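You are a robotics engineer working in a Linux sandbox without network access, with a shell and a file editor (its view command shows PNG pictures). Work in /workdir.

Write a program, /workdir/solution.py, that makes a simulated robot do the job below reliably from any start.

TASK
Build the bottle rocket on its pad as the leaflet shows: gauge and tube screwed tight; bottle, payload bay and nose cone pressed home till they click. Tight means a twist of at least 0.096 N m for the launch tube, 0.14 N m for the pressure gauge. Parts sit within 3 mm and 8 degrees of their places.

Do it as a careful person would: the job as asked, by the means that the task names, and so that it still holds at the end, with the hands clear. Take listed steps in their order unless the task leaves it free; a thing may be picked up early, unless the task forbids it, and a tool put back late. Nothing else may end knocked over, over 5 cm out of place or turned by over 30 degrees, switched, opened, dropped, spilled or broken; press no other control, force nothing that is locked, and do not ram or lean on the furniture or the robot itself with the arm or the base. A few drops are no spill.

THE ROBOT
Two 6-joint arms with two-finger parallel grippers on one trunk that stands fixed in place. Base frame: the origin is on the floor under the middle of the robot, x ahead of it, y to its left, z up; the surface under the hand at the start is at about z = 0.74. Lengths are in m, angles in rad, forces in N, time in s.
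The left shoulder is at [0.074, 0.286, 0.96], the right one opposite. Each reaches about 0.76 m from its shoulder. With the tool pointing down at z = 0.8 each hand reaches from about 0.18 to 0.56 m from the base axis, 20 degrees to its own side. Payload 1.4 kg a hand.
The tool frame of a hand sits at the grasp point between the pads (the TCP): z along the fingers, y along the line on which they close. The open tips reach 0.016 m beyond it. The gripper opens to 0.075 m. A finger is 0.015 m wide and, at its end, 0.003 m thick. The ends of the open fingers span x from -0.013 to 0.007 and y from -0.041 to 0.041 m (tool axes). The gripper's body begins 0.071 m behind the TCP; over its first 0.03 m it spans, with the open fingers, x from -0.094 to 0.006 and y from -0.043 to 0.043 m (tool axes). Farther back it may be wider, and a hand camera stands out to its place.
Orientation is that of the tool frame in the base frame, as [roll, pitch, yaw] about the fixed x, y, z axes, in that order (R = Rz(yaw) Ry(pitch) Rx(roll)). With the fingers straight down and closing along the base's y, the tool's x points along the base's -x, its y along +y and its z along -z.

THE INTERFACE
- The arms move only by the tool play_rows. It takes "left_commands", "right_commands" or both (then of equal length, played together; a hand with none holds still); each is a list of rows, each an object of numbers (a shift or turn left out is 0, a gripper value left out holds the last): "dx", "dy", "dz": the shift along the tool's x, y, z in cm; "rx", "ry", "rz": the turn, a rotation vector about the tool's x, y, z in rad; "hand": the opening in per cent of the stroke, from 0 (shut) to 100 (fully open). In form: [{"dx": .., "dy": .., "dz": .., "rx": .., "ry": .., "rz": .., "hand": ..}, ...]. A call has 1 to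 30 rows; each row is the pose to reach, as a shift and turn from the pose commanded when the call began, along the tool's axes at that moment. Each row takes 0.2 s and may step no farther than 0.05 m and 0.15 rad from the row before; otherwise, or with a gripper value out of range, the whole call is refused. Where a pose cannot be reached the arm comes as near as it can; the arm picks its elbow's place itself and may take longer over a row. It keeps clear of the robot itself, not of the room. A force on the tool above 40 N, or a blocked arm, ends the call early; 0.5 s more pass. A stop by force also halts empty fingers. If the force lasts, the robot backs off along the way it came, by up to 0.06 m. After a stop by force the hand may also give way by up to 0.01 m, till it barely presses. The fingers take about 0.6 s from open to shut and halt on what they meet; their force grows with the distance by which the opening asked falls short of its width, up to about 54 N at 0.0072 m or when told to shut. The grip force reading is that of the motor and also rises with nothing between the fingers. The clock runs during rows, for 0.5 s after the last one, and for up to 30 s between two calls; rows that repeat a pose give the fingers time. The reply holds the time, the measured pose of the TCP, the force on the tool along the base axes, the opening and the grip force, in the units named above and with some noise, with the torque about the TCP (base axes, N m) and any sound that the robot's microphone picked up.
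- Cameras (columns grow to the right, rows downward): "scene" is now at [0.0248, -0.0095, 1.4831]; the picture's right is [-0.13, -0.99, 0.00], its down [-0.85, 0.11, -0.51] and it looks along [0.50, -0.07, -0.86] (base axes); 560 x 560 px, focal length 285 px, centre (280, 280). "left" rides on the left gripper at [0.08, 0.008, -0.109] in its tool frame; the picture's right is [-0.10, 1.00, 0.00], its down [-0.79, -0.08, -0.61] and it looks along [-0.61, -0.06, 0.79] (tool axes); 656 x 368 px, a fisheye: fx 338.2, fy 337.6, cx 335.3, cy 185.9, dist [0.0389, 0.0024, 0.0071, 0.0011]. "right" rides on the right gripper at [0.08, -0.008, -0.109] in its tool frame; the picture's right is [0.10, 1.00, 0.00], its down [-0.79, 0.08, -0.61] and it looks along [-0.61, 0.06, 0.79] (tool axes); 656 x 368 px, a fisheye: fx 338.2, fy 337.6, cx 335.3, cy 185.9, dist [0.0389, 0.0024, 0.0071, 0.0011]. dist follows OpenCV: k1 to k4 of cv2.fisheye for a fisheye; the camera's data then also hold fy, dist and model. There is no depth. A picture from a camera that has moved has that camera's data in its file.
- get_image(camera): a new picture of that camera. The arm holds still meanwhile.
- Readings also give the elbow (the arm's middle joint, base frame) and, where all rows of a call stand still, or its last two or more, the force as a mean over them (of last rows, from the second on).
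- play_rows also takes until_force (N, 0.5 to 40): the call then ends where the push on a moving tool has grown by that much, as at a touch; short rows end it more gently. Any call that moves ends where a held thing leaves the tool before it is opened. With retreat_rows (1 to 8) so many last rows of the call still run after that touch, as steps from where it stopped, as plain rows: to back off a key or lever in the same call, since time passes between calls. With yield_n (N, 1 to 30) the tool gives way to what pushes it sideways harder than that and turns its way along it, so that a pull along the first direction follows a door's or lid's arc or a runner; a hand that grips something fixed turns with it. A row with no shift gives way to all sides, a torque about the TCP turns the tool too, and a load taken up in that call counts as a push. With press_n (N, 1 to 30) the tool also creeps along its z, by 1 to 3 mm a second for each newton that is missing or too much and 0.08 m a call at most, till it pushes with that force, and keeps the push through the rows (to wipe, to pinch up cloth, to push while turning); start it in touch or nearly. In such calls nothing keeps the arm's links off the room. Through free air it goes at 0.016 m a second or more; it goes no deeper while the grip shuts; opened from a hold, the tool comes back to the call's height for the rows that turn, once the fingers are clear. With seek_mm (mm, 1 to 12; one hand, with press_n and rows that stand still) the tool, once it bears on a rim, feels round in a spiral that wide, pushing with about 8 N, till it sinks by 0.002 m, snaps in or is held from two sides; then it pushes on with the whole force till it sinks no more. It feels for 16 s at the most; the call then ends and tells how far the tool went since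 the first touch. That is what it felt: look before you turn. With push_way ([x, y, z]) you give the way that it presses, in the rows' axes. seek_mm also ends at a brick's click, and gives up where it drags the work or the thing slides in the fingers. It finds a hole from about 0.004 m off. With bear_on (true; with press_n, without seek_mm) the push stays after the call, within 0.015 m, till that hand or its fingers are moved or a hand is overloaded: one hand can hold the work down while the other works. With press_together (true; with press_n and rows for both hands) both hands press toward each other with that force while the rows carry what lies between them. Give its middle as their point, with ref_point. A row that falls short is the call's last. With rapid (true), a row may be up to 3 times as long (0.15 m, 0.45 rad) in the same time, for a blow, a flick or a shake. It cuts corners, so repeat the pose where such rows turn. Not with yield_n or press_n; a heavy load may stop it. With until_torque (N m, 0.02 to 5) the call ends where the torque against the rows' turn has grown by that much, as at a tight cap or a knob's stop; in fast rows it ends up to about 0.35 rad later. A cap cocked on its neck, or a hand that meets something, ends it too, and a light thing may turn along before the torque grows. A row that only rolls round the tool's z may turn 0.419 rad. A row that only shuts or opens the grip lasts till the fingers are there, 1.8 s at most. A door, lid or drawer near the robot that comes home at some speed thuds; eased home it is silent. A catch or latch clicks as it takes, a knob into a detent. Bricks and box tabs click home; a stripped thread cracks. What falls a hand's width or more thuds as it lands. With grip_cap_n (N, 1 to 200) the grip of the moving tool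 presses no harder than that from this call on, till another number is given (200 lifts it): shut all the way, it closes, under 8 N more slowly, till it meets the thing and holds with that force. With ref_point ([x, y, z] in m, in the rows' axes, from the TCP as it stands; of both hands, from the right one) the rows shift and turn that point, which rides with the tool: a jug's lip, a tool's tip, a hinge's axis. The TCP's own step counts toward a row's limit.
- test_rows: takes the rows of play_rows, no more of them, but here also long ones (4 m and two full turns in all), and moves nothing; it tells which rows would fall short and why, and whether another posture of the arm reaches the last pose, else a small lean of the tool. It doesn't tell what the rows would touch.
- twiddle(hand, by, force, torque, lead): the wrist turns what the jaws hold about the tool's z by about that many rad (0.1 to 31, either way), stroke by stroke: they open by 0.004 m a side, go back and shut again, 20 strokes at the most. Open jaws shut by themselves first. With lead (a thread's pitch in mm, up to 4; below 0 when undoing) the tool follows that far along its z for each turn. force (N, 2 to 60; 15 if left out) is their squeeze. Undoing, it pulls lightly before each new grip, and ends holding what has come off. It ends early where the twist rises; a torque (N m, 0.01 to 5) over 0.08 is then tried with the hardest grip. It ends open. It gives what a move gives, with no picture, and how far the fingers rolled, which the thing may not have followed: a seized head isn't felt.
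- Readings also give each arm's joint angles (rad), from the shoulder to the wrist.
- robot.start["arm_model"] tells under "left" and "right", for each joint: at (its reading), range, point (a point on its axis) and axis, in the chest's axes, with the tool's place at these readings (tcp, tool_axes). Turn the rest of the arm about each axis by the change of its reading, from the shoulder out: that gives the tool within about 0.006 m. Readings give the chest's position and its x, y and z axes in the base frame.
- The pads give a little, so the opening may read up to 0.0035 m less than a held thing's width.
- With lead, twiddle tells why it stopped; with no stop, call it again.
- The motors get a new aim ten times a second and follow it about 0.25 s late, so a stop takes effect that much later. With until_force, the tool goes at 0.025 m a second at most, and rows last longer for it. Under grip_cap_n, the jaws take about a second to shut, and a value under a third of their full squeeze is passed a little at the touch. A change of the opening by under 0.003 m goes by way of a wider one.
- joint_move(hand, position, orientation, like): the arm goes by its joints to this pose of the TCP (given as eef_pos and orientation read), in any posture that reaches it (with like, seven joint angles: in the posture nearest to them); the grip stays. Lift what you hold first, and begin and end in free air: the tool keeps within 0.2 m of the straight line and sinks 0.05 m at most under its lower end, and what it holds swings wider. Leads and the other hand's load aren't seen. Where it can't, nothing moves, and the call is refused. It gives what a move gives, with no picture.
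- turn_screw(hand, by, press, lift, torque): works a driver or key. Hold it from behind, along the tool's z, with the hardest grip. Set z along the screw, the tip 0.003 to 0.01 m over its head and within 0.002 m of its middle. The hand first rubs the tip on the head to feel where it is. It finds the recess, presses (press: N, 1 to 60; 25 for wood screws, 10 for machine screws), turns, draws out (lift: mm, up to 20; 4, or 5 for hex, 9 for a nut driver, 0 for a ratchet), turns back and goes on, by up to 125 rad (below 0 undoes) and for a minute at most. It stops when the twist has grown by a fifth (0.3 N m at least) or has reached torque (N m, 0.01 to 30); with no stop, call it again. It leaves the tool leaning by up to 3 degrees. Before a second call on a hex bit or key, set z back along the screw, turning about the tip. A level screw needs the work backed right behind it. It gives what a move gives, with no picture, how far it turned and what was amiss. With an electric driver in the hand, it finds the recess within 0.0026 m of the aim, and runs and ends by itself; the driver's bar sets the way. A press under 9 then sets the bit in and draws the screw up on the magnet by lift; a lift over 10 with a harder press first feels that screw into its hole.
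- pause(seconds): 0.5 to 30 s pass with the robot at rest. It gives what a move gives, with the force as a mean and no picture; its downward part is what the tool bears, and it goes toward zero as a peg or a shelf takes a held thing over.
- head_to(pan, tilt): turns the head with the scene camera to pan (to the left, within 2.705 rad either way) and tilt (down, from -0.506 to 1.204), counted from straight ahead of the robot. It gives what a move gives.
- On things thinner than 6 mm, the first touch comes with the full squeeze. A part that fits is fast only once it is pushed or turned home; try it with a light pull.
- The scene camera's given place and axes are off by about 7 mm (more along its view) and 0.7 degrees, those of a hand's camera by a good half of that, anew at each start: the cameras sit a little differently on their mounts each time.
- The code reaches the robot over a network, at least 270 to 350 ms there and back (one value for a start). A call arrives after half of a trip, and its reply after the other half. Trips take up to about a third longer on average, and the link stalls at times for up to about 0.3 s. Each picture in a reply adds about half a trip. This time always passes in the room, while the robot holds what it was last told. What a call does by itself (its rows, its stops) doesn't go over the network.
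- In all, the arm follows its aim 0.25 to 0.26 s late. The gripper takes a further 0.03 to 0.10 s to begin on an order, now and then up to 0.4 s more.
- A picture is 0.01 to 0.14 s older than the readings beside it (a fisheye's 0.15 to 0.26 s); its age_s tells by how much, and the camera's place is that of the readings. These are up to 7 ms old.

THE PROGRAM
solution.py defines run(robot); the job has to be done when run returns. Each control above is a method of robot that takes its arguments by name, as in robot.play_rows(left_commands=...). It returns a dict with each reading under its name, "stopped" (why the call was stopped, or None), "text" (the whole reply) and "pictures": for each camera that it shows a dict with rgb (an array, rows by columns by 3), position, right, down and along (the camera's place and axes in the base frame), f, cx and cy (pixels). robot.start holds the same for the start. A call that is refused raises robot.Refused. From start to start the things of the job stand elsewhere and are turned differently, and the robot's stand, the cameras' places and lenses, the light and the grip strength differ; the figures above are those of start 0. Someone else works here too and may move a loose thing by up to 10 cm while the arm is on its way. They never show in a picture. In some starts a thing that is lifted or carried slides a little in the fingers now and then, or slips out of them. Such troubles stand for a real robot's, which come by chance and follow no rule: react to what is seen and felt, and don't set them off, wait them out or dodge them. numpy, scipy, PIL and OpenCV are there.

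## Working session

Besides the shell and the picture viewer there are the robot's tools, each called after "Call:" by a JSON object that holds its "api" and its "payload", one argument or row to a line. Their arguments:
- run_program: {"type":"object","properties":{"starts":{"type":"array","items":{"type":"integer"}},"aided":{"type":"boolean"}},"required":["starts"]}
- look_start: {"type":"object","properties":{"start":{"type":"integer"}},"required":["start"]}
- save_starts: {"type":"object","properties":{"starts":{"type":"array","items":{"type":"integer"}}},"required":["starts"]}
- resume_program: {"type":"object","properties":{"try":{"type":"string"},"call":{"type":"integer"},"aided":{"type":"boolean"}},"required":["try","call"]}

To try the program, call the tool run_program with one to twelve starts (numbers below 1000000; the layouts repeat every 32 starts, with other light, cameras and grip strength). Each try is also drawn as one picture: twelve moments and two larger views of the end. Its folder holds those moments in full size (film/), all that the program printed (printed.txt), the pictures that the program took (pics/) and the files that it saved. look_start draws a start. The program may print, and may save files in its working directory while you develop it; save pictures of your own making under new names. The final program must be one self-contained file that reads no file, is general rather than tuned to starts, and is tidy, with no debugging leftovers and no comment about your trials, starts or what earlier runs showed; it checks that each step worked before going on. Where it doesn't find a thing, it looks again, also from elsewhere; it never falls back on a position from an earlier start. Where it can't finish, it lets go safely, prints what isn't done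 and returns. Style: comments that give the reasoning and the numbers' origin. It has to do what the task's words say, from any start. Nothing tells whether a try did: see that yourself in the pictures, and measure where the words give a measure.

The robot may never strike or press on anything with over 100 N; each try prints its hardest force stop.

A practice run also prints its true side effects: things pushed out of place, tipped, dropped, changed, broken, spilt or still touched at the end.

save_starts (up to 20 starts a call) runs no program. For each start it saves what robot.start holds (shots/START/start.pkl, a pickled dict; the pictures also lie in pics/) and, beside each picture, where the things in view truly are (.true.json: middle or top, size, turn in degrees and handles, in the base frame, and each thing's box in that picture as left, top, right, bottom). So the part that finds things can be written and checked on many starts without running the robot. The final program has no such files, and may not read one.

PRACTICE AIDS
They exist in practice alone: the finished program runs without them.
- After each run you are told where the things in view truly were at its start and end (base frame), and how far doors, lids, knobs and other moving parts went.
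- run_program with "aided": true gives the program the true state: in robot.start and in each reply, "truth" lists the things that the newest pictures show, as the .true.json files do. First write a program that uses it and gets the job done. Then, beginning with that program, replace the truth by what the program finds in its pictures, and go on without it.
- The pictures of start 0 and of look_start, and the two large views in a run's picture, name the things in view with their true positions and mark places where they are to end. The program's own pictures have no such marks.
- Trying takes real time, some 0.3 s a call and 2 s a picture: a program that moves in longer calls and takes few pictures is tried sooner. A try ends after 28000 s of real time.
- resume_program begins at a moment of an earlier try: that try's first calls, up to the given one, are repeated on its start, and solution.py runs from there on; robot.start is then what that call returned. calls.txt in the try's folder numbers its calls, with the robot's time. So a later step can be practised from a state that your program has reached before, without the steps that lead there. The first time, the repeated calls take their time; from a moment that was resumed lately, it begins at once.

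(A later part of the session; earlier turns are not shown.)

```bash
cd /workdir && cat src/j_plan.py
```

```text
# ---------------------------------------------------------------------------
# Choosing grips, and routes for a thing that one grip can't take all the way
# ---------------------------------------------------------------------------

@dataclass
class Grip:
    pose: np.ndarray    # the tool in the thing's frame
    point: np.ndarray   # the middle between the pads, in the thing's frame
    width: float        # the opening that is read when the thing is held
    opening: float      # the opening with which the fingers pass over it
    back: float         # how far the tool draws back along its z to be clear of it
    cost: float
    shut: float = 0     # the opening that is asked for in order to hold it


# Where each kind is best held, in mm: the point's x and height, the way that the tool leans
# (degrees), how far toward the fingertips the point lies from the TCP, the least height of the tips
# (they stay over the table and over the rim of what the part sinks into), the part's width there,
# and the lean that suits best.
HOLDS = dict(
    gauge=[(0, 22, 0, 5, 9, 40, 10)],
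    tube=[(0, 80, 0, 3, 60, 20, 10)],
    seal=[(0, 4, 0, 12, 0.5, 33, 10), (0, 4, 0, 3, -20, 33, 10)],
    collar=[(0, 40, 0, 3, 20, 48, 15)],
    can=[(0, 52, 45, 4, 30, 61, 20)],
    fin=[(30, 42, 180, 3, 20, 4, 30), (38, 34, 180, 6, 20, 4, -10), (27, 40, 0, 3, 20, 4, -40)],
    bottle=[(0, 115, 0, 3, 80, 52, 30)],
    bay=[(0, 14, 0, 5, 3, 60, 15)],
    ballast=[(0, 13.5, 0, 12.5, 10.3, 43, 10)],
    chute=[(0, 22, 0, 5, 9, 27, 15)],
    nose=[(0, 36, 0, 8, 12, 59, 20)])
# Other places by which a part can be held if it has fallen or is hard to get at: the point's x and
# height, the axes of a tool that would come straight down there, and the width.
ODD_HOLDS = dict(
    gauge=[(0, z, DOWN, width) for z, width in ((17, 40), (25, 40), (6, 23))],
    tube=[(0, z, DOWN, 20) for z in (25, 47, 75)],
    seal=[(0, z, DOWN, 33) for z in (3, 5)],
    collar=[(0, z, DOWN, 48) for z in (12, 26, 41)],
    can=[(0, z, rot_z(45 * DEG) @ DOWN, 61) for z in (9, 31, 55)],
    fin=[(22, 30, DOWN, 4), (42, 18, DOWN, 4), (27.5, 8, rot_z(TURN / 4) @ DOWN, 55),
         (27.5, 16, rot_z(TURN / 4) @ DOWN, 55), (6, 32, rot_x(TURN / 4), 64)],
    bottle=[(0, z, DOWN, 52) for z in (72, 95, 120)],
    bay=[(0, z, DOWN, width) for z, width in ((6, 60), (19, 60), (29, 52))],
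    ballast=[(0, z, DOWN, 43) for z in (4, 9, 14)],
    chute=[(0, z, DOWN, 27) for z in (8, 17, 26)],
    nose=[(0, z, DOWN, 59) for z in (10, 26, 42)])
# Where a fingertip can be put into a part to draw it along: how far on this side of its axis, and how high.
HOLLOWS = dict(seal=(0, 0.005), ballast=(0.003, 0.016), bay=(0.012, 0.029))
# The squeeze in N: gentle for what is hollow or soft, hard for the thin tube that has to be screwed.
SQUEEZE = dict(gauge=20, tube=45, seal=4, collar=10, can=15, fin=20, bottle=12, bay=20, ballast=20,
               chute=10, nose=15)


def tried_grip(kind, pose, point, width, spare, cost):
    """A list with that grip, if the hand then touches the thing with its pads alone."""
    shape = SHAPES[kind]
    balls = placed(pose, hand_balls(min(width + 3, 1.1 * width) * MM))
    back = np.clip(0.028 - carry(inv(pose), shape.corners)[:, 2].min(), 0.04, 0.085)
    # The pads give by about 1 mm, and the bottle a little itself. The seal is squeezed by 1.9 mm:
    # at 0.44 N a mm that holds it, yet leaves it round enough to pass over the tube.
    read = (width - dict(bottle=3, seal=1.9, fin=0.4, tube=2).get(kind, 0.8)) * MM
    grip = Grip(pose, point, read, min((width + spare) * MM, STROKE), back, cost, read * (kind == 'seal'))
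    return [grip] if (shape.distance(balls[:, :3]) - balls[:, 3]).min() > 0 else []


@functools.cache
def good_grips(kind):
    grips = []
    tips = np.array([(x, 0, FINGER[0, 0]) for x in FINGER[0, 1:3]]) * MM
    for (x, z, facing, depth, lowest, width, best), tilt in itertools.product(HOLDS[kind], range(-40, 71, 10)):
        # A shallow grip is taken nearer to the corner of the tips that hangs lowest.
        within = np.array([4 * math.sin(tilt * DEG) * (depth > 10), 0, depth]) * MM
        point = np.array([x, 0, z]) * MM
        pose = frame(point, pointing(facing * DEG, tilt * DEG)) @ frame(-within)
        pose[2, 3] += max(0, lowest * MM - carry(pose, tips)[:, 2].min())
        cost = min(0.5 * ((tilt - best) / 40) ** 2, 1.5) + 0.6 * (depth > 10)
        grips += tried_grip(kind, pose, point, width, 16, cost)
    return grips


@functools.cache
def odd_grips(kind):
    """Grips from all sides, out to the very tips; a round part holds even a little short of its middle."""
    grips = []
    for (x, z, axes, width), tilt in itertools.product(ODD_HOLDS[kind], range(-175, 181, 5)):
        pads = [(0, 4, 0), (0, 9, 0.3), (0, 12.5, 0.8), (4, 13, 1.2), (-3.5, 13, 1.2)]
        if kind != 'fin' and 30 < tilt < 70:
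            pads += [(aside, 15 + 0.08 * width, 3) for aside in (-4, 0)]
        point = np.array([x, 0, z]) * MM
        off_centre = norm(point - SHAPES[kind].centre) / 0.04
        for aside, depth, cost in pads * (tilt % 15 == 0 or 40 < tilt < 60):
            pose = frame(point, axes @ rot_y(tilt * DEG)) @ frame([-aside * MM, 0, -depth * MM])
            grips += tried_grip(kind, pose, point, width, 9, 1.5 + cost + off_centre)
    return grips


def forks():
    """With the bottle on, the fingers can't get round the can. They turn it by forking a fin loosely."""
    return [dataclasses.replace(grip, pose=RAILS[0] @ grip.pose, point=carry(RAILS[0], grip.point),
                                width=0.0065, shut=0.0065) for grip in good_grips('fin')]


def straddles():
    """Ways to stand the lowest corners of the fingertips on the seal, each 3 mm clear of the tube."""
    corner, top = np.array([FINGER[0, 1], 0, FINGER[0, 0]]) * MM, SHAPES['seal'].high[2] * UP
    return [Grip(frame(top, pointing(0, tilt * DEG)) @ frame(-corner), top, 0.026, 0.026, 0.02, tilt / 60)
            for tilt in range(5, 56, 10)]


def likenesses(kind):
    """The turns about its own axis that make no difference to a thing."""
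    return np.arange(0, TURN, dict(fin=TURN, can=TURN / 4).get(kind, SPIN_STEP))


SPIN_STEP = 10 * DEG
LIFT = 0.03         # takes any part out of its holder


@dataclass
class Fit:
    """How a part goes onto its base. Heights are those of its foot over its seat, in m."""
    mouth: float        # where the close fit begins
    clear: float        # where it is above everything
    play: float         # how far off it may be at the mouth and still go in
    rests: float = 0    # where the hand leaves off lowering it
    push: float = 3     # the force, in N, with which it is pressed down there
    shove: float = 4    # the force with which it is helped on if it sticks before that
    snaps: bool = False
    short: float = 0    # how far short of the middle it is brought to the mouth

    def gate(self):
        """The height at which the part has to be in line."""
        return self.clear if self.clear < self.mouth + 0.01 else self.mouth


SET_DOWN, INTO_RACK = Fit(0.011, 0.004, 0.004, push=1), Fit(0.009, 0.009, 0.0015, push=1)
HOVER = 0.018
COCKED = 6 * DEG    # the task allows 8 degrees


@dataclass
class Station:
    """A pose in which a thing is taken or left, and what that costs with each arm and grip."""
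    pose: np.ndarray
    cost: np.ndarray    # by arm and grip
    spin: np.ndarray    # by arm and grip: the best turn of the thing about its own axis
    base: Thing = None  # what it rests on there
    fit: Fit = None
    giver: Arm = None   # for a station in the air: the arm that hands the thing to the other
    turn: float = 0     # how far the base has to be turned first


class Router:
    """Plans how one thing gets from where it is to where it belongs."""

    def __init__(self, world, thing, held_by=None, odd=False):
        """held_by is the grip in which the thing is now. With odd, odd grips may be used to take it."""
        self.world, self.thing, self.in_hand = world, thing, bool(held_by)
        extra = []
        if held_by:
            extra = [dataclasses.replace(held_by, pose=inv(thing.local), cost=0)]
        elif odd:
            self.grips = odd_grips(thing.kind)
            costs = self.source().cost + [grip.cost for grip in self.grips]
            best = {}       # for each arm and each way of the tool
            for arm, i in zip(*np.unravel_index(np.argsort(costs, None)[:np.isfinite(costs).sum()], costs.shape)):
                best.setdefault((arm, *self.grips[i].pose[:3, 1:3].ravel().round(2)), i)
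            extra = [self.grips[i] for i in set(best.values())]
        self.grips = good_grips(thing.kind) + extra
        if thing.kind == 'can' and world.parts['bottle'].built:
            self.grips = forks()

    def costs(self, poses, rise):
        """What it costs each arm to hold the thing at some poses with each grip, to draw back from
        there, and to lift it. The cost grows from 0 as a joint nears its end or the hand an obstacle."""
        grips = self.grips
        tools = poses[..., None, :, :] @ np.array([grip.pose for grip in grips])
        back = tools @ frame([[0, 0, -grip.back] for grip in grips])
        gaps = np.broadcast_to([grip.opening for grip in grips], tools.shape[:-2])
        costs = np.full((2, *gaps.shape), np.inf)
        for arm, cost in zip(self.world.arms, costs):
            space = Space(self.world, arm, [self.thing], other_arm=False)
            q = arm.solve(np.array([tools, back, shifted(tools, rise * UP)]))
            # Near a straight elbow, a few mm more of reach take a great deal of its range.
            margin = np.minimum(slack(q), 0.5 * (q[..., 2] - 0.45)).min(0)
            able = (margin > 0.02) & (tools[..., 2, 2] < 0.5)
            if able.any():
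                q = q[:, able]
                room = np.min([space.clearance(k, gaps[able], grazing=True) for k in q], 0)
                cost[able] = (np.where(room > 0.001, (np.maximum(0.012 - room, 0) / 0.007) ** 2, np.inf)
                              + (np.maximum(0.3 - margin[able], 0) / 0.2) ** 2
                              + 0.3 * (q[0, :, 4] - TURN / 4) ** 2 + 0.08 * q[0, :, 5] ** 2)
        # After a setback the costs are shaken up, so that the same thing is not tried over and over.
        setbacks = self.world.setbacks
        return costs + max(setbacks - 1, 0) * np.random.default_rng(setbacks).random(costs.shape)

    def station(self, pose, base=None, fit=SET_DOWN, spins=None, to_turn=False):
        """With to_turn, the hand should be able to go on clockwise from there."""
        spins = likenesses(self.thing.kind) if spins is None else spins
        costs = self.costs(spun(pose, spins), max(LIFT, fit.clear + HOVER))
        if to_turn:
            easy = costs < costs.min((0, 1, 2)) + 3
            run = np.cumprod([np.roll(easy, k, 1) for k in range(1, 16)], 0).sum(0) * SPIN_STEP
            costs += 1.5 / (run + 0.3)
        return Station(pose, costs.min(1), spins[costs.argmin(1)], base, fit)

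    def source(self):
        pose = self.thing.pose()
        if self.in_hand:
            cost = np.full((2, len(self.grips)), np.inf)
            cost[self.world.arms.index(self.thing.parent), -1] = 0
            return Station(pose, cost, cost)
        return self.station(pose)

    def spots(self):
        """Some free places on the table, well within the area in which things have stood."""
        world, thing = self.world, self.thing
        hull = ConvexHull(np.array(world.footprint)).equations
        points = grid(np.subtract(*AREA), (np.array(AREA[1]) / 0.01).astype(int), 0.02).reshape(-1, 2)
        points = points[(points @ hull[:, :2].T + hull[:, 2]).max(1) < 0]
        points = np.c_[points, np.full(len(points), TABLE)]
        solids = Space(world, world.arms[0], [thing]).solids
        room = np.min([shape.distance(carry(T, points + z * UP)) - berth
                       for T, shape, berth in solids for z in (0.01, 0.06)], 0)
        spots = []
        for i in np.argsort(-np.minimum(room, 0.09) + 0.02 * points[:, 0]):
            if room[i] > thing.shape.high[0] + 0.02 and all(norm(points[i] - p) > 0.055 for p in spots):
                spots.append(points[i])
        return spots[:24]

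    def relays(self):
        """Ever more places where the thing might be set down for a new grip."""
        world, kind = self.world, self.thing.kind
        yield []
        if kind == 'fin':
            rack = world.parts['rack']
            taken = [fin.place() for fin in world.fins if fin.known() and fin.parent not in world.arms]
            yield [self.station(T, rack, INTO_RACK) for T in rack.pose() @ np.array(RACK_SLOTS)
                   if all(norm(T[:3, 3] - p) > 0.02 for p in taken)]
        spots, step = self.spots(), dict(fin=45, can=30).get(kind, 360)
        spins = likenesses(kind)[::1 if step < 360 else 2]
        yield [self.station(frame(p, rot_z(yaw * DEG)), spins=spins)
               for p in spots for yaw in range(0, 90 if kind == 'can' else 360, step)]
        arms = np.arange(2)[:, None] + np.zeros(len(self.grips))
        yield [Station(None, np.where(arms == i, HANDOVER_COST, np.inf), arms * 0, giver=arm)
               for i, arm in enumerate(world.arms)]

    def route(self, goals):
        """The first leg of the cheapest route to one of some stations."""
        stations = [self.source(), *goals]
        for more in self.relays():
            stations += more
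            leg = self.first_leg(stations, len(goals))
            if leg.cost < 2 * LEG_COST + 1.5:
                return leg
        while leg.end and leg.end.giver:
            leg.meeting = self.meeting(leg.arm, leg.grip, leg.then)
            if leg.meeting:
                break
            leg.end.cost[self.world.arms.index(leg.arm), [grip is leg.grip for grip in self.grips]] = np.inf
            leg = self.first_leg(stations, len(goals))
        return leg

    def first_leg(self, stations, goals):
        """Of the cheapest route from the first station to one of the next so many."""
        price = np.array([grip.cost / 2 for grip in self.grips])
        only_good = np.where(np.arange(len(price)) < len(good_grips(self.thing.kind)), 0, np.inf)
        arrive = np.float32([station.cost + price for station in stations])
        leave = np.float32([np.where(self.world.arms[0] is s.giver, [[np.inf], [0]], [[0], [np.inf]]) + price
                            if s.giver else s.cost + price for s in stations])
        leave[1:] += only_good
        legs = np.array([(arrive + cost).min((1, 2)) for cost in leave]) + LEG_COST
        legs[1:1 + goals] = np.inf
        total, before = dijkstra(np.where(legs < np.inf, legs, 0), indices=0, return_predecessors=True)
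        stops = [1 + total[1:1 + goals].argmin()]
        if total[stops[0]] == np.inf:
            return Leg(np.inf)
        while before[stops[0]]:
            stops.insert(0, before[stops[0]])
        at = np.unravel_index((leave[0] + arrive[stops[0]]).argmin(), leave[0].shape)
        end, then, goal = (stations[stop] for stop in (stops[0], stops[:2][-1], stops[-1]))
        return Leg(total[stops[-1]], self.world.arms[at[0]], self.grips[at[1]], stations[0].spin[at],
                   end, end.spin[at], then, goal)

    def meeting(self, giver, held_by, then):
        """How an arm can hand the thing to the other, for the way on to a station: the pose of the
        giver's tool, and the taker's grip with its turn about the thing's axis. None if it can't."""
        taker = self.world.arms[self.world.arms[0] is giver]
        theirs = placed(held_by.pose, hand_balls(np.array([held_by.width, held_by.opening])))
        theirs = np.vstack([*theirs, theirs[1] - [*held_by.pose[:3, 2] * 0.02, 0]])
        takes = []
        for grip, onward in zip(good_grips(self.thing.kind), then.cost[self.world.arms.index(taker)]):
            for spin in likenesses(self.thing.kind)[::3 if self.thing.kind != 'can' else 1] if onward < np.inf else ():
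                pose = spun(np.eye(4), spin) @ grip.pose
                own = np.vstack([placed(pose @ frame([0, 0, -back]), hand_balls(gap))
                                 for back, gap in ((0, grip.width), (0, grip.opening), (0.02, grip.opening))])
                room = room_between(own, theirs)
                if room > 0.002:
                    takes.append((grip, spin, inv(held_by.pose) @ pose,
                                  grip.cost + onward + (max(0.012 - room, 0) / 0.007) ** 2))
        if not takes:
            return None
        tools = np.array([frame(place, pointing(-giver.side * yaw * DEG, tilt * DEG) @ rot_z(roll * DEG))
                          for place in MEETING_PLACES for yaw in (20, 45, 70, 95) for tilt in (15, 40, 65, 90)
                          for roll in range(-120, 121, 30)])
        q = giver.solve(tools)
        tools, q = tools[slack(q) > 0.15], q[slack(q) > 0.15]
        meets = tools[:, None] @ np.array([take[2] for take in takes])
        r = taker.solve(np.array([meets, meets @ frame([0, 0, -0.08])]))
        margin = np.minimum(slack(r).min(0), slack(q)[:, None])
        costs = (np.where(margin > 0.1, (np.maximum(0.5 - margin, 0) / 0.3) ** 2, np.inf)
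                 + [take[3] for take in takes] + 5 * tools[:, None, 2, 3])
        spaces = [Space(self.world, arm, [self.thing], other_arm=False) for arm in (giver, taker)]
        for i, j in zip(*np.unravel_index(np.argsort(costs, None)[:min(np.isfinite(costs).sum(), 300)], costs.shape)):
            links = link_balls(giver.chain(q[i])[0]), link_balls(taker.chain(r[0, i, j])[0])
            hands = placed(tools[i], BODY_BALLS), placed(meets[i, j], BODY_BALLS)
            if min(spaces[0].clearance(q[i:i + 1], STROKE).min(), spaces[1].clearance(r[:, i, j], STROKE).min(),
                   room_between(np.vstack([links[0], hands[0]]), links[1]),
                   room_between(links[0], hands[1])) > 0.02:
                return tools[i], *takes[j][:2]
        return None

    def hook(self):
        """How best to put the shut fingertips into a low, hollow part and draw it toward a shoulder:
        the arm, the tool's pose in the thing's frame, and the pull. None if there is no way."""
        world, thing, options = self.world, self.thing, []
        yaw, tilt, roll = np.array(list(itertools.product(
            range(-20, 21, 10), range(38, 72, 3), range(-90, 91, 10)))).T * DEG
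        for arm in world.arms:
            bearing = heading(thing.place() - shoulder(arm.side))
            pull, (near, height) = -0.06 * level(bearing), HOLLOWS[thing.kind]
            tools = frame(thing.place() + near * unit(pull) + height * UP,
                          pointing(bearing + yaw, tilt) @ rot_z(roll)) @ frame([0, 0, -FINGER[0, 0] * MM])
            q = arm.solve(np.array([shifted(tools, move) for move in (0 * UP, 0.02 * UP, pull / 2, pull)]))
            able = np.flatnonzero(slack(q).min(0) > 0.1)
            if len(able) and all(world.free(thing, shifted(thing.pose(), k * pull)) for k in (0.6, 1.2)):
                space = Space(world, arm, [thing], other_arm=False)
                room = np.min([space.clearance(k[able], 0.0, grazing=True) for k in q], 0)
                costs = (np.maximum(0.4 - slack(q).min(0)[able], 0) / 0.2) ** 2 + (np.maximum(0.012 - room, 0) / 0.007) ** 2
                options += [(cost + tilt[i], arm, inv(thing.pose()) @ tools[i], pull)
                            for i, cost in zip(able[room > 0.001], costs[room > 0.001])]
        return min(options, key=first)[1:] if options else None

    def swing(self, angle):
        """How best to take hold of the thing to turn it about its axis: the arm, the grip, the turn
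        of the thing at which to begin, and how much of angle is done in one stroke."""
        thing, step = self.thing, math.copysign(SPIN_STEP, angle)
        around = np.arange(0, TURN, SPIN_STEP)
        costs = self.costs(spun(thing.pose(), around), 0)
        starts = np.rint(likenesses(thing.kind) / SPIN_STEP).astype(int)
        count = min(math.ceil(angle / step), 18)
        ahead = costs[:, (starts + np.arange(count + 1)[:, None] * int(np.sign(angle))) % len(around)]
        # What rides on the thing turns with the hand, so it need only be missed at the start.
        riders = self.world.group(thing)[1:]
        for (i, start), (j, grip) in itertools.product(enumerate(starts), enumerate(self.grips * bool(riders))):
            balls = placed(spun(thing.pose(), around[start]) @ grip.pose, hand_balls(grip.opening))
            room = min((r.shape.distance(carry(inv(r.pose()), balls[:, :3])) - balls[:, 3]).min() for r in riders)
            ahead[:, :, i, j] += np.inf if room < 0.001 else (max(0.008 - room, 0) / 0.005) ** 2
        done = np.minimum(np.arange(1, count + 1) * SPIN_STEP, abs(angle))
        worst = np.maximum.accumulate(ahead, 1)[:, 1:]
        total = worst + [grip.cost for grip in self.grips] + (1.5 * min(abs(angle), 3) / done)[:, None, None]
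        a, n, i, j = np.unravel_index(total.argmin(), total.shape)
        if total[a, n, i, j] == np.inf:
            raise Trouble(f'no way to turn the {thing.kind}')
        return self.world.arms[a], self.grips[j], around[starts[i]], math.copysign(done[n], angle)


@dataclass
class Leg:
    cost: float             # of the whole route
    arm: Arm = None
    grip: Grip = None
    taken_at: float = 0     # the turn about the thing's own axis with which the grip is taken
    end: Station = None
    left_at: float = 0      # the same where it is left
    then: Station = None    # the station after that
    goal: Station = None
    meeting: tuple = None   # if the leg ends in the air: see Router.meeting()


LEG_COST, HANDOVER_COST = 2.5, 1.5
MEETING_PLACES = [(x, y, z) for x in (0.33, 0.42) for y in (-0.1, 0.1) for z in (0.93, 1.06)]
```

```bash
cd /workdir && cat src/f_view.py && cat off.py
```

```text
# ---------------------------------------------------------------------------
# Pictures: colours, templates and edges
# ---------------------------------------------------------------------------

# A pixel is described by log(red / green), log(blue / green) and log brightness, each less the
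# table's, which takes out the light and the camera's colour cast. Each row is one shade of a
# colour: the mean of these three, their standard deviations, and their correlations.
#SHADES


def shade_weights():
    """Each shade's log likelihood, as weights on the products of a pixel's three figures."""
    rows = []
    for _, *figures in SHADES:
        mean, sigma, (ab, ac, bc) = np.reshape(figures, (3, 3))
        C = np.array([[1, ab, ac], [ab, 1, bc], [ac, bc, 1]]) * np.outer(sigma, sigma)
        M = np.c_[np.eye(3), -mean]
        Q = -0.5 * M.T @ np.linalg.inv(C) @ M
        Q[3, 3] -= 0.5 * math.log(np.linalg.det(C))
        rows.append((Q * (2 - np.eye(4)))[np.triu_indices(4)])
    return np.float32(rows)


def cast(bodies, eye, rays):
    """For each ray: the depth, the number of the body, the face and the colour that it meets."""
    depth = np.full(len(rays), 9.0)
    who, face, colour = np.full(len(rays), -1), np.zeros(len(rays), int), np.zeros(len(rays), int)
    for i, (shape, T, _) in enumerate(bodies):
        hit, d, f = shape.cast((eye - T[:3, 3]) @ T[:3, :3], rays, T[:3, :3])
        nearer = d < depth[hit]
        hit, f = hit[nearer], f[nearer]
        paint = shape.paint if T[2, 2] > 0.8 else np.where(shape.paint == LIT, WHITE, shape.paint)
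        depth[hit], who[hit], face[hit], colour[hit] = d[nearer], i, f, paint[f]
    return depth, who, face, colour


def grid(low, counts, step):
    u, v = np.meshgrid(*(low[k] + step * np.arange(counts[k]) for k in (0, 1)))
    return np.stack([u, v], -1)


class View:
    """One picture, with its lens and the likeness of each pixel to each colour."""

    WEIGHTS = shade_weights()

    def __init__(self, picture, camera, posture):
        self.camera, self.posture = camera, posture
        self.rgb = cv2.GaussianBlur(np.float32(picture['rgb']), (0, 0), 0.7)
        self.size = np.array(self.rgb.shape[1::-1])
        self.f = np.array([picture['f'], picture.get('fy', picture['f'])])
        self.centre = np.array([picture['cx'], picture['cy']])
        self.bulge = np.r_[1, picture['dist']] if 'dist' in picture else None
        self.likeness = self.brightness = None

    def project(self, X):
        T = self.camera.pose()
        X = (X - T[:3, 3]) @ T[:3, :3]
        r = norm(X[..., :2]) + 1e-12
        a = np.minimum(np.arctan2(r, X[..., 2]), 1.45)
        out = np.tan(a) if self.bulge is None else a * np.polyval(self.bulge[::-1], a * a)
        return X[..., :2] * (out / r)[..., None] * self.f + self.centre

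    def rays(self, uv):
        xy = (uv.reshape(-1, 2) - self.centre) / self.f
        r = norm(xy) + 1e-12
        a = np.arctan(r) if self.bulge is None else r
        for _ in range(0 if self.bulge is None else 5):
            a = r / np.polyval(self.bulge[::-1], a * a)
        return np.c_[xy * (np.sin(a) / r)[:, None], np.cos(a)] @ self.camera.pose()[:3, :3].T

    def cast(self, bodies, uv):
        found = cast(bodies, self.camera.place(), self.rays(uv))
        return [a.reshape(uv.shape[:-1]) for a in found]

    def on_plane(self, uv, z):
        eye, rays = self.camera.place(), self.rays(uv)
        along = (z - eye[2]) / np.minimum(rays[:, 2], -0.02)
        return (eye + rays * along[:, None]).reshape(uv.shape[:-1] + (3,))

    def shows(self, uv, margin=0):
        return ((uv >= margin) & (uv <= self.size - 1 - margin)).all(-1)

    def scale(self, X):
        """Pixels for each metre at X."""
        return self.f[0] / norm(X - self.camera.place())

    def slopes(self, X, ways):
        """How far, in pixels along ways, the points X move for each unit of their twist."""
        moved = self.project(X + 1e-5 * np.r_[np.zeros((1, 3)), np.eye(3)][:, None])
        D = ((moved[1:] - moved[0]) * ways).sum(-1).T / 1e-5
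        return np.hstack([D, np.cross(X, D)])

    def figures(self, bodies, last):
        """Each pixel's three figures, and the table's colour that they were counted from."""
        logs = np.log(self.rgb + 8) @ np.float32([[1, 0, 1 / 3], [-1, -1, 1 / 3], [0, 1, 1 / 3]])
        uv = grid((6, 6), self.size // 12, 12)
        x, y, _ = np.moveaxis(self.on_plane(uv, TABLE), -1, 0)
        samples = logs[uv[..., 1], uv[..., 0]]
        bare = (self.cast(bodies, uv)[1] < 0) & (x > 0.2) & (x < 0.8) & (abs(y) < 0.6)
        # The table is the commonest greyish blue in sight.
        bluish = samples[bare & (norm(samples[..., :2] - [-0.12, 0.1]) < 0.25)
                         & (samples[..., 1] > samples[..., 0] - 0.03)]
        table = np.median(bluish, 0) if len(bluish) > 40 or last is None and len(bluish) else last
        if table is None:
            raise Trouble('the table is not in sight')
        # Sun and shade change it from place to place, and what stands there along with it.
        weight = np.float32(bare & (norm((samples - table) / [0.08, 0.08, 0.9]) < 1))[..., None]
        near = cv2.GaussianBlur(np.dstack([(samples - table) * weight, weight]), (0, 0), 3)
        figures = logs - table - cv2.resize(near[..., :3] / (near[..., 3:] + 0.05), tuple(self.size))
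        # Where white is too bright for the camera, its tint is lost.
        figures[(self.rgb[..., 0] > 246) & (self.rgb[..., 2] > 215)] = SHADES[-1][1:4]
        return figures, table

    def read_colours(self, bodies, last):
        figures, table = self.figures(bodies, last)
        terms = np.vstack([figures.reshape(-1, 3).T, np.ones((1, self.size.prod()), np.float32)])
        i, j = np.triu_indices(4)
        odds = self.WEIGHTS @ (terms[i] * terms[j])
        # -2 is the log likelihood of a colour that belongs to nothing here.
        best = np.maximum(odds.max(0), -2)
        self.likeness = np.full((len(COLOURS), self.size.prod()), 0.6, np.float16)
        for c, colour in enumerate(COLOURS[:ANY]):
            own = odds[[name == colour for name, *_ in SHADES]].max(0)
            self.likeness[c] = 1 / (1 + ((best - own) / 3) ** 2)
        self.brightness = math.exp(table[2])
        return table

    def like(self, colour, uv):
        u, v = np.moveaxis(np.clip(np.rint(uv), 0, self.size - 1).astype(int), -1, 0)
        return np.float32(self.likeness[colour, v * self.size[0] + u])

    def match(self, group, others, reach, detail=26):
        """Slide a drawing of some bodies over the picture, by up to reach pixels.

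        Returns a score from -1 (not there) over 0 (can't tell) to 1, the share of the drawing
        that is in sight, the best shift, and that shift's covariance."""
        corners = np.vstack([carry(T, shape.corners) for shape, T, _ in group])
        uv = np.clip(self.project(corners), -0.3 * self.size, 1.3 * self.size)
        step = max(1.0, math.sqrt(np.ptp(uv, axis=0).prod()) / detail, reach / 24)
        n = math.ceil(reach / step)
        counts = (np.ptp(uv, axis=0) / step).astype(int) + 8 + 2 * n
        uv = grid(uv.min(0) - (n + 3) * step, counts, step)
        inner = slice(n, counts[1] - n), slice(n, counts[0] - n)
        depth, who, _, colour = self.cast(group, uv[inner])
        behind, _, _, backdrop = self.cast(others, uv)
        drawn = (who >= 0) & (colour != ANY)
        if not drawn.any():
            return 0, 0, None, None
        clear = self.shows(uv) & (behind > depth.min())
        seen = drawn & (depth < behind[inner] + 0.002)
        share = (seen & clear[inner]).sum() / drawn.sum()
        if seen.sum() < 8:
            return 0, share, None, None
        usual = self.like(backdrop, uv)
        # Beyond the table lies a pale wall, against which white proves nothing.
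        wall = (behind > 8) & (abs(self.on_plane(uv, TABLE)[..., :2] - AREA[0]) > np.add(AREA[1], 0.1)).any(-1)
        usual[wall] = np.maximum(usual[wall], self.like(WHITE, uv[wall]))

        def slide(values, mask):
            return cv2.matchTemplate(np.float32(values * clear), np.float32(mask), cv2.TM_CCORR)

        gains = {c: self.like(c, uv) - usual for c in np.unique(colour[seen])}
        gain = sum(slide(values, seen & (colour == c)) for c, values in gains.items())
        count = slide(1, seen)
        # Its colours have to end at its outline.
        near, far = (cv2.dilate(np.uint8(who >= 0), np.ones((k, k))) for k in (3, 7))
        stray = slide(np.max([0 * usual, *gains.values()], 0), far > near) / (slide(1, far > near) + 4)
        scores = gain / np.maximum(count, max(0.5 * seen.sum(), 10)) - stray
        shifts = grid((-n * step, -n * step), scores.shape[::-1], step).reshape(-1, 2)
        scores = scores.ravel()
        best = scores.argmax()
        weights = np.exp((scores - scores[best]) / 0.03)
        weights /= weights.sum()
        near_best = weights * (norm(shifts - shifts[best]) < 1.5 * step)
        shift = near_best @ shifts / near_best.sum()
        spread = (shifts - shift).T * weights @ (shifts - shift) + np.eye(2) * (1 + 0.7 * step) ** 2
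        return scores[best], count.ravel()[best] / drawn.sum(), shift, spread

    def outlines(self, nodes, bodies):
        """For each node, sample the edges that ought to show: points and tangents in its own
        frame, the colours on either side, and which side is the node's (0: both)."""
        eye, drafts = self.camera.place(), []
        for node in nodes:
            T = node.pose()
            edges = node.shape.edges(carry(inv(T), eye))
            apart = max(1.0, 2.5 / (self.scale(T[:3, 3]) * MM), len(edges) / 700)
            edges = edges[np.arange(0, len(edges), apart).astype(int)]
            X, uv, normal, stretch = self.edge_places(T, edges)
            keep = self.shows(uv, 6) & (stretch > 0.35)
            drafts.append((edges[keep], norm(X - eye)[keep],
                           uv[keep, None] + normal[keep, None] * np.c_[[-2.2, -0.5, 0.5, 2.2]]))
        hits = self.cast(bodies, np.vstack([draft[2] for draft in drafts]))
        ends = np.cumsum([len(draft[0]) for draft in drafts])[:-1]
        samples = {}
        for node, (edges, distance, _), depth, who, face, colour in zip(
                nodes, drafts, *(np.split(a, ends) for a in hits)):
            own = who[:, 1:3] == [owner for _, _, owner in bodies].index(node)
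            beyond = depth[:, 1:3] - distance[:, None]
            slop = 1 / self.scale(node.place())
            in_sight = ((beyond > np.where(own, -0.01, -0.002) - 3 * slop).all(1)
                        & (own & (beyond < 0.005 + 3 * slop)).any(1))
            face = 1000 * who + face
            crease = (face[:, 1] != face[:, 2]) | (abs(beyond[:, 0] - beyond[:, 1]) > 0.008)
            alone = (face[:, 0] == face[:, 1]) & (face[:, 2] == face[:, 3])
            contrast = ((colour[:, 1] != colour[:, 2]) & (colour[:, 0] == colour[:, 1])
                        & (colour[:, 2] == colour[:, 3]))
            painted = (own & (colour[:, 1:3] != ANY)).any(1)
            keep = in_sight & painted & (contrast | crease & alone & (node.kind != 'finger'))
            samples[node] = edges[keep], colour[keep, 1:3], (own[:, 0] * 1.0 - own[:, 1])[keep]
        return samples

    def support(self, node, bodies):
        """For each sample of a node's edges, how much better than by chance an edge shows just there."""
        edges, colours, _ = self.outlines([node], bodies)[node]
        if len(edges) < 6:
            return np.zeros(1)
        _, uv, normal, _ = self.edge_places(node.pose(), edges)
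        miss, quality = self.find_edges(uv, normal, colours, 2)
        return quality / (1 + miss ** 2) - 0.1

    def edge_places(self, T, edges):
        X = carry(T, edges[:, :3])
        uv = self.project(X)
        along = self.project(X + edges[:, 3:] @ T[:3, :3].T * 1e-4) - uv
        return X, uv, unit(along)[:, ::-1] * [1, -1], norm(along) / (1e-4 * self.scale(X))

    def find_edges(self, uv, normal, colours, reach):
        """How far along each normal the edge is found, and how well it shows (0 to 1)."""
        pitch = 0.5 if reach < 4 else 1.0
        n = round(1 / pitch)
        s = np.arange(-reach - 4, reach + 4.01, pitch)
        line = uv[:, None] + s[:, None] * normal[:, None]
        aside = normal[:, None, ::-1] * [1, -1]
        rgb = sum(cv2.remap(self.rgb, np.float32(line + k * aside), None, cv2.INTER_LINEAR,
                            borderMode=cv2.BORDER_REPLICATE) for k in (-1, 0, 1)) / 3
        lead = self.like(colours[:, :1], line) - self.like(colours[:, 1:], line)

        def at(values, pixels):
            """The values that many pixels on from each place within reach."""
            start = round((4 + pixels) * n)
            return values[:, start:start + len(s) - 8 * n]

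        d = pitch
        before, here, after = (norm(at(rgb, k + d) - at(rgb, k - d)) / (2 * d * self.brightness)
                               for k in (-d, 0, d))
        change = sum(at(lead, -k) - at(lead, k) for k in (1, 2, 3)) / 3
        s = s[4 * n:-4 * n]
        contrast = colours[:, :1] != colours[:, 1:]
        quality = here / (here + 0.04) * np.where(contrast, np.clip(0.35 + 0.5 * change, 0.05, 1), 0.6)
        quality *= (here > before) & (here >= after) & (here > 0.015)
        best = np.arange(len(uv)), (quality * np.exp(-(s / reach) ** 2)).argmax(1)
        before, here, after = before[best], here[best], after[best]
        peak = np.clip(0.5 * (before - after) / (before - 2 * here + after - 1e-9), -0.5, 0.5)
        return s[best[1]] + pitch * peak, quality[best]
# offline helpers: exec'd on top of the program's source
import sys,pickle,json,time,os,glob
sys.path.insert(0,'/workdir')
import build as _b
open('/tmp/sol.py','w').write(_b.source(upto=os.environ.get('UPTO','z')))
exec(compile(open('/tmp/sol.py').read(),'/tmp/sol.py','exec'))
from mont import mont
np.set_printoptions(precision=1,suppress=True,linewidth=200)
NAMES={'launch pad':'pad','neck seal':'seal','release collar':'collar','fin can':'can','rocket fin':'fin','ballast weight':'ballast','rolled parachute':'chute','launch tube':'tube','rocket bottle':'bottle','payload bay':'bay','nose cone':'nose','pressure gauge':'gauge','fin holder':'rack','bottle holder':'stand'}
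def truepose(t):
    n=NAMES[t['name']]; R=rot_z(t['yaw']*DEG); p=np.array([*t['centre'][:2],t['foot_top_z'][0]])
    if n=='pad': p=p-R@[0.010,0,0]
    if n=='fin': p=p-R@[0.0275,0,0]
    return n,frame(p,R)
def layout(i):
    import tab; T=tab.things(i%32); out={}
    for k,t in T.items():
        if k!='fins': n,P=truepose(t); out[n]=P
    if 'rack' not in out:
        P=[truepose(t)[1] for t in T['fins']]
        out['rack']=frame([*(np.mean([p[:3,3] for p in P],0)+P[0][:3,0]*.0255)[:2],TABLE],P[0][:3,:3])
    P=out['tube']; out['stand']=frame([*(P[:3,3]-P[:3,0]*.05)[:2],TABLE],P[:3,:3]@rot_z(TURN/2))
    return out
def overlay(w,view,zoom=1,crop=None,gamma=.8):
    im=(255*(np.clip(view.rgb[:,:,::-1],0,255)/255.)**gamma).astype(np.uint8)
    o=np.zeros(2)
    if crop: o=np.array(crop[:2]); im=im[crop[1]:crop[3],crop[0]:crop[2]]
    im=cv2.resize(im,None,fx=zoom,fy=zoom,interpolation=cv2.INTER_CUBIC)
    nodes=[t for t in w.things if t.known()]+(view.camera.parent.fingers if view.camera is not w.head_camera else [])
    for n,(e,c,s) in view.outlines(nodes,w.bodies(view.camera)).items():
        for p,cc in zip(view.project(carry(n.pose(),e[:,:3])),c):
            cv2.circle(im,tuple((((p-o+.5)*zoom-.5)*16).astype(int).tolist()),int(6+4*zoom),(255,255,0) if cc[0]!=cc[1] else (255,0,255),-1,cv2.LINE_AA,4)
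    return im
_d=open('/workdir/dev.py').read()
exec(_d[_d.index('def snapshot'):_d.index('class Tap')]); exec(_d[_d.index('def loadall'):_d.index('CPU=[0]')])
from PIL import Image
class FakeRobot:
    def __init__(s,i=0): s.start=pickle.load(open(f'/workdir/shots/{i}/start.pkl','rb'))
def rundir(r):
    return glob.glob(f'/workdir/runs/{r}')[0] if '_' in str(r) else sorted(glob.glob(f'/workdir/runs/{int(r):03d}_*'))[0]
def newworld():
    r=FakeRobot(); return World(r.start,functools.partial(Arm,r))
def picture(d,l,w):
    cam=w.state.members[l['camera']]; name='scene' if cam is w.head_camera else cam.parent.name
    return dict(l['pic'],rgb=np.array(Image.open(picfiles(d).get(l['n'],f"{d}/pics/000_{name}.png")).convert('RGB'))),cam
@functools.lru_cache(None)
def picfiles(d):
    calls=[int(x.split()[0]) for x in open(d+'/calls.txt') if 'get_image' in x]
    fs=sorted((f for f in glob.glob(d+'/pics/*.png') if not os.path.basename(f).startswith('000')),key=lambda f:int(os.path.basename(f).split('_')[0]))
    return dict(zip(calls[::-1],fs[::-1]))
def replay(d,l,w=None):
    """restore the world before a logged look, and redo it"""
    w=w or newworld(); restore(w,l['world']); p,cam=picture(d,l,w); M=w.state.members
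    return w,w.study(p,cam,[M[k] for k in l['focus']],l['search'])
def setread(w,l):
    M=w.state.members
    for a in w.arms:
        e=l['world']['members'][M.index(a)]; T=e['reading']
        a.read({f'{a.name}_eef_pos':T[:3,3],f'{a.name}_orientation':Rotation.from_matrix(T[:3,:3]).as_euler('xyz'),f'{a.name}_finger_gap':e['gap'],f'{a.name}_wrist_force':e['force'],f'{a.name}_moment':e['moment']})
    w.head.local=l['world']['members'][M.index(w.head)]['local']
def note(*a): pass
def rerun(d,each=None):
    """redo the survey of a run with the present code"""
    L=loadall(d+'/looks.pkl'); r=FakeRobot(); r.head_to=lambda **k:None; j=Job(r); w=j.world; M=w.state.members; it=iter(L); j.views=[]
    for a in w.arms: a.camera.local=L[0]['world']['members'][M.index(a.camera)]['local']
    def look(arm=None,*focus,widely=False):
        l=next(it); setread(w,l); p,cam=picture(d,l,w); v=w.study(p,cam,focus,widely); j.views.append(v)
        if each: each(w,v,l)
        return v
    j.look=j.look_from_above=look; j.travel=j.park=lambda *a,**k:None; j.survey()
    return j
def errors(w,i):
    L=layout(i); out={}
    for k,T in L.items():
        t=w.parts[k]
        out[k]=(t.place()-T[:3,3])*1e3 if t.known() else None
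    return out
def load(d):
    i=int(d.split('start')[1]); w=newworld(); restore(w,pickle.load(open(f'/workdir/worlds/{i%32}.pkl','rb'))); V=[]
    for l in loadall(d+'/looks.pkl')[:13]:
        setread(w,l); p,cam=picture(d,l,w); v=View(p,cam,w.posture()); v.read_colours(w.bodies(cam),w.table_colours.get(cam)); V.append(v)
    return i,w,V
def atlook(r,n):
    """a Job whose world is as it was just after the look at call n"""
    d=rundir(r); l=[l for l in loadall(d+'/looks.pkl') if l['n']==n][0]; j=Job(FakeRobot()); w,v=replay(d,l,j.world); j.view=v
    if l.get('grip'): j.grip=Grip(**l['grip'])
    return j
def show(r,ns,out='v/a.png',cols=2,after=True,zoom=1,crop=None):
    d=rundir(r); L=loadall(d+'/looks.pkl'); ims=[]
    for l in L:
        if l['n'] in ns:
            w,v=replay(d,l); im=overlay(w,v,zoom,crop); im=cv2.resize(im,(656,368)) if im.shape[0]==560 and not crop else im
            cv2.putText(im,str(l['n']),(5,20),0,.6,(0,255,0),2); ims.append(im)
    ims+=[ims[0]*0]*(-len(ims)%cols)
    cv2.imwrite(out,np.vstack([np.hstack(ims[k:k+cols]) for k in range(0,len(ims),cols)]))
def fitted(name):
    d='/workdir/runs/'+name; w=newworld(); restore(w,pickle.load(open(f'/workdir/fitted/{name}.pkl','rb'))); V=[]
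    for l in loadall(d+'/looks.pkl')[:13]:
        setread(w,l); p,cam=picture(d,l,w); V.append(View(p,cam,w.posture()))
    return w,V
FITTED=sorted(os.path.basename(f)[:-4] for f in glob.glob('/workdir/fitted/*.pkl'))
```

```bash
cd /workdir && grep -v '^\[[0-9]*\]   \(to\|step\)' runs/058_start177/log.txt | head -90 | cut -c1-220
```

```text
[29] === tube
[29] leg 3.6 left tilt 40 goal
[32] look l | tube 0.92 e[6.6 6.9 0.9] t0/0
[36] look l | tube 0.86 e[6.5 6.9 1. ] t0/0
[38] gap 18.3
[40] look l | tube 0.91 e[  6.4   7.2 -14.3] t1/1
[40] leg 3.3 left tilt 40 goal
[42] look l | socket nan | tube 0.72 e[  5.7   5.3 -14.9] t2/1
[44] helper worth 2.4 far 0.25
[45] aligned tube aside [0. 0. 0.]
[46] look l | socket nan | tube 0.79 e[  5.9   5.1 -15. ] t1/1
[47] look r | socket 0.70 | tube 0.40 e[  6.    5.1 -15. ] t0/1
[50] look l | socket nan | tube 0.76 e[  6.4   5.3 -15.3] t0/1
[51] look r | socket 0.80 | tube 0.47 e[  6.6   5.4 -15.1] t0/1
[60]   press h 0.4 off [-4.4  0.9 -0.   0.8  1.3 -0.3] F [-5.7  6.6 -0.6] 
[61]   press h 0.5 off [-3.   0.2 -0.   0.4  1.  -0.2] F [ 0.3  0.7 -0.2] 
[61] === screw tube
[63] stroke -1.74 of -1.75 M [ 4. -2.  5.] F [ 1.1 -1.   0.2] lag -3
[67] look l | tube -0.03 e[24.6 52.1 36.4] t0/109
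[67] mark
[70] look r | tube -0.19 e[24.6 51.9 36.4] t0/109
[70] TROUBLE the tube is not where it was
[70] === tube
[70] === seek tube
[77]   find tube [(-0.41, [0.5, -0.04]), (-0.49, [0.5, -0.04]), (0.52, [0.45, -0.14]), (0.28, [0.3, 0.06]), (0.19, [0.3, -0.3]), (0.27, [0.3, 0.02])] None
[77] leg 9.0 left tilt 75 goal
[80] look l | tube 0.80 e[ 9.5  3.6 -6.8] t81/109
[89] look l | tube 0.80 e[ 9.8  2.2 -8.2] t84/109
[92] gap 18.5
[94] look l | tube 0.82 e[ 8.3  3.3 -7.6] t81/110
[94] leg 4.4 left tilt 72 goal
[96] look l | socket nan | tube 0.14 e[11.4 -2.5 -0.3] t1/168
[98] helper worth 2.6 far 0.25
[99] aligned tube aside [0. 0. 0.]
[100] look l | socket 0.65 | tube 0.20 e[10.8 -2.7 -0.4] t0/170
[101]   reconsider tube 116 13 [17. 11.  8. 35. -3. -0. -5. -2. -7.  0.  8.]
[101] look r | socket 0.80 | tube 0.79 e[6.8 3.4 0.9] t9/170
[104] look l | socket 0.68 | tube 0.63 e[7.6 3.7 0.2] t1/179
[105] look r | socket 0.86 | tube 0.74 e[7.3 4.2 0.2] t0/179
[113] aligned tube aside [-0.8  0.8  0. ]
[114] look l | socket 0.86 | tube 0.66 e[7.5 3.9 0.3] t1/178
[115] look r | socket 0.78 | tube 1.11 e[7.4 4.2 0.3] t1/178
[118] look l | socket 0.66 | tube 0.61 e[6.8 4.5 1. ] t0/179
[119] look r | socket 0.76 | tube 1.07 e[6.7 4.6 1. ] t0/179
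[126]   press h 3.6 off [ 1.4  1.2  0.   0.1 -0.2  0.4] F [-1.7  1.5  1.2] 
[127]   press h 3.3 off [ 0.6 -0.1 -0.   0.1 -0.2  0.1] F [ 0.1 -0.2  0.9] 
[127] === screw tube
[129] stroke -0.87 of -0.87 M [ 9. -1.  6.] F [ 0.  -0.5  0.1] lag 14
[133] look l | tube 0.66 e[6.5 4.1 0.8] t0/180
[133] mark
[136] look r | tube 0.92 e[6.5 4.6 0.9] t0/180
[141] look r | tube 0.81 e[6.5 4.8 0.9] t0/180
[143] gap 18.3
[144] stroke -2.26 of -2.27 M [3. 9. 4.] F [5.4 4.8 2.8] lag 7
[144] total 0.36
[147] look r | tube 0.82 e[6.1 4.9 1.5] t0/180
[147] height 0.8
[150] gap 18.3
[151] stroke -2.26 of -2.27 M [7. 6. 1.] F [4.5 1.7 0.1] lag 5
[151] total 0.72
[154] look r | tube 0.80 e[6.5 4.8 1.5] t0/180
[154] height 0.9
[157] gap 18.3
[158] stroke -2.26 of -2.27 M [7. 0. 3.] F [-3.7 -3.9  0.6] lag 3
[158] total 1.08
[161] look r | tube 0.76 e[6.4 4.8 1.5] t0/180
[161] height 0.8
[163] gap 18.3
[164] stroke -2.26 of -2.27 M [8. 3. 0.] F [-3.9 -2.9 -0.2] lag 7
[164] total 1.44
[167] look r | tube 0.78 e[6.3 4.7 1.4] t0/180
[167] height 0.8
[169] gap 18.3
[170] stroke -2.27 of -2.27 M [4. 0. 2.] F [-5.3 -4.5  0.7] lag 2
[170] total 1.80
[173] look r | tube 0.75 e[6.4 4.5 1.4] t0/180
[173] height 0.8
[175] gap 18.3
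[176] stroke -2.26 of -2.27 M [4. 5. 4.] F [-3.4 -2.7  0.8] lag 4
[176] total 2.16
[179] look r | tube 0.78 e[6.4 4.6 1.5] t0/180
[179] height 0.8
[185] gap 18.3
[186] stroke -2.26 of -2.27 M [5. 0. 3.] F [-3.5 -2.3 -0.4] lag 9
[186] total 2.52
[189] look r | tube 0.77 e[6.5 4.7 1.5] t0/180
[189] height 0.8
[192] gap 18.3
[193] stroke -2.27 of -2.27 M [-6.  2.  2.] F [4.6 2.3 0.6] lag 4
[193] total 2.88
```

```bash
cd /workdir && grep -v '^\[[0-9]*\]   \(to\|step\)' runs/058_start174/log.txt | head -80 | cut -c1-220
```

```text
[29] === tube
[29] leg 9.2 left tilt 75 goal
[32] look l | tube 0.40 e[ 12.9 -11.    0.8] t0/0
[38] look l | tube 0.02 e[ 13.4 -11.2   0.8] t0/0
[41] gap 17.9
[43] look l | tube 0.00 e[ 12.5 -10.8   1.9] t1/1
[43] leg 3.6 left tilt 75 goal
[45] look l | socket nan | tube 0.05 e[  4.9 -24.6  26.7] t2/25
[45] TROUBLE the tube does not sit in the hand as it did
[48] look l | tube -0.04 e[-12.8  -4.2  -1.5] t3/27
[48] === tube
[48] leg 3.6 left tilt 76 goal
[50] look l | socket nan | tube -0.01 e[-13.2  -5.7  -2.5] t1/29
[50] TROUBLE the tube does not sit in the hand as it did
[53] look l | tube -0.03 e[-12.7  -5.2  -1. ] t3/28
[53] === aside tube
[53] leg 5.4 left tilt 77 goal
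[55] look l | tube 0.20 e[ -6.6 -12.8  -2.5] t0/30
[57] aligned tube aside [0. 0. 0.]
[62]   press h -4.1 off [-2.1  1.5  0.1  0.2  0.4 -0.2] F [-0.4  0.1 -0.1] 
[63]   press h -4.2 off [-1.5  0.8  0.   0.1  0.1 -0.2] F [-2.6  0.9  3.9] 
[67] look l | tube -0.03 e[13.6 -5.5 37.5] t0/90
[67] === tube
[67] leg 3.9 right tilt 40 goal
[70] look r | tube 1.39 e[12.2 -5.4  0.3] t91/90
[70] TROUBLE the tube has moved
[70] === tube
[70] leg 10.1 left tilt 120 air
[73] look l | tube 1.19 e[14.2 -5.1 -1.2] t89/90
[78] look l | tube 1.17 e[14.2 -5.1 -1.2] t90/90
[81] gap 18.2
[83] look l | tube 0.97 e[13.7 -5.1 -0.1] t90/89
[83] leg 7.4 left tilt 120 air
[85] look l | tube 0.47 e[ 7.6 -7.2  1.6] t63/117
[87] look r | tube 1.07 e[ 7.4 -6.6  1.6] t63/117
[92] look r | tube 1.04 e[ 7.3 -6.6  1.6] t63/117
[94] gap 18.2
[98] look r | tube 1.33 e[ 7.8 -6.7  1.3] t63/117
[98] leg 3.6 right tilt 20 goal
[100] look r | socket 0.75 | tube 1.02 e[ 9.2 -7.8  0.4] t0/180
[102] helper worth 2.2 far 0.25
[103] aligned tube aside [0. 0. 0.]
[104] look r | socket 0.71 | tube 1.04 e[ 8.5 -7.9  0.9] t1/180
[105] look l | socket 0.88 | tube 0.70 e[ 8.5 -7.8  0.8] t0/180
[108] look r | socket 0.57 | tube 1.02 e[ 8.7 -9.1  1.4] t0/180
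[109] look l | socket 0.91 | tube 0.67 e[ 8.7 -9.   1.2] t0/180
[116]   press h 4.0 off [-1.3 -1.1 -0.   0.  -0.1 -0.1] F [-3.8 -1.1  0.3] 
[117]   press h 2.3 off [-0.9 -1.  -0.   0.1 -0.1 -0.1] F [1.4 1.3 0.7] 
[118]   press h 1.3 off [-0.9 -1.3 -0.   0.  -0.1 -0.2] F [-0.3 -0.1  0.2] 
[118] === screw tube
[120] stroke -2.09 of -2.09 M [ 4. -5.  2.] F [-3.3 -2.9  0.7] lag 4
[124] look r | tube 1.20 e[ 8.8 -8.5  1. ] t0/180
[124] mark
[126] look r | tube 0.91 e[ 8.8 -8.3  1.2] t0/180
[131] look r | tube 0.81 e[ 8.8 -8.2  1.3] t0/180
[135] gap 18.2
[136] stroke -2.62 of -2.62 M [2. 2. 1.] F [ 3.3  1.9 -0.2] lag 1
[136] total 0.42
[139] look r | tube 0.77 e[ 8.5 -8.5  1.4] t0/180
[139] height 0.8
[145] gap 18.4
[146] stroke -2.62 of -2.62 M [ 5. -1.  2.] F [-1.9 -2.6  0. ] lag 4
[146] total 0.83
[149] look r | tube 0.83 e[ 8.3 -8.6  1.1] t0/180
[149] height 0.5
[152] gap 18.2
[153] stroke -2.61 of -2.62 M [5. 2. 1.] F [-3.  -2.3  0.5] lag 5
[153] total 1.25
[156] look r | tube 0.82 e[ 8.6 -7.4  0.9] t0/180
[156] height 0.2
[161] gap 18.2
[162] stroke -2.62 of -2.62 M [ 4. -1.  6.] F [-5.8 -5.7 -0.4] lag 6
[162] total 1.67
[165] look r | tube 0.88 e[ 8.5 -7.5  0.9] t0/180
[165] height 0.2
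[168] gap 18.2
[169] stroke -2.62 of -2.62 M [8. 4. 5.] F [-8.3 -6.9  0.8] lag 2
[169] total 2.08
[172] look r | tube 0.93 e[ 8.8 -8.7  1.3] t0/180
[172] height 0.6
```

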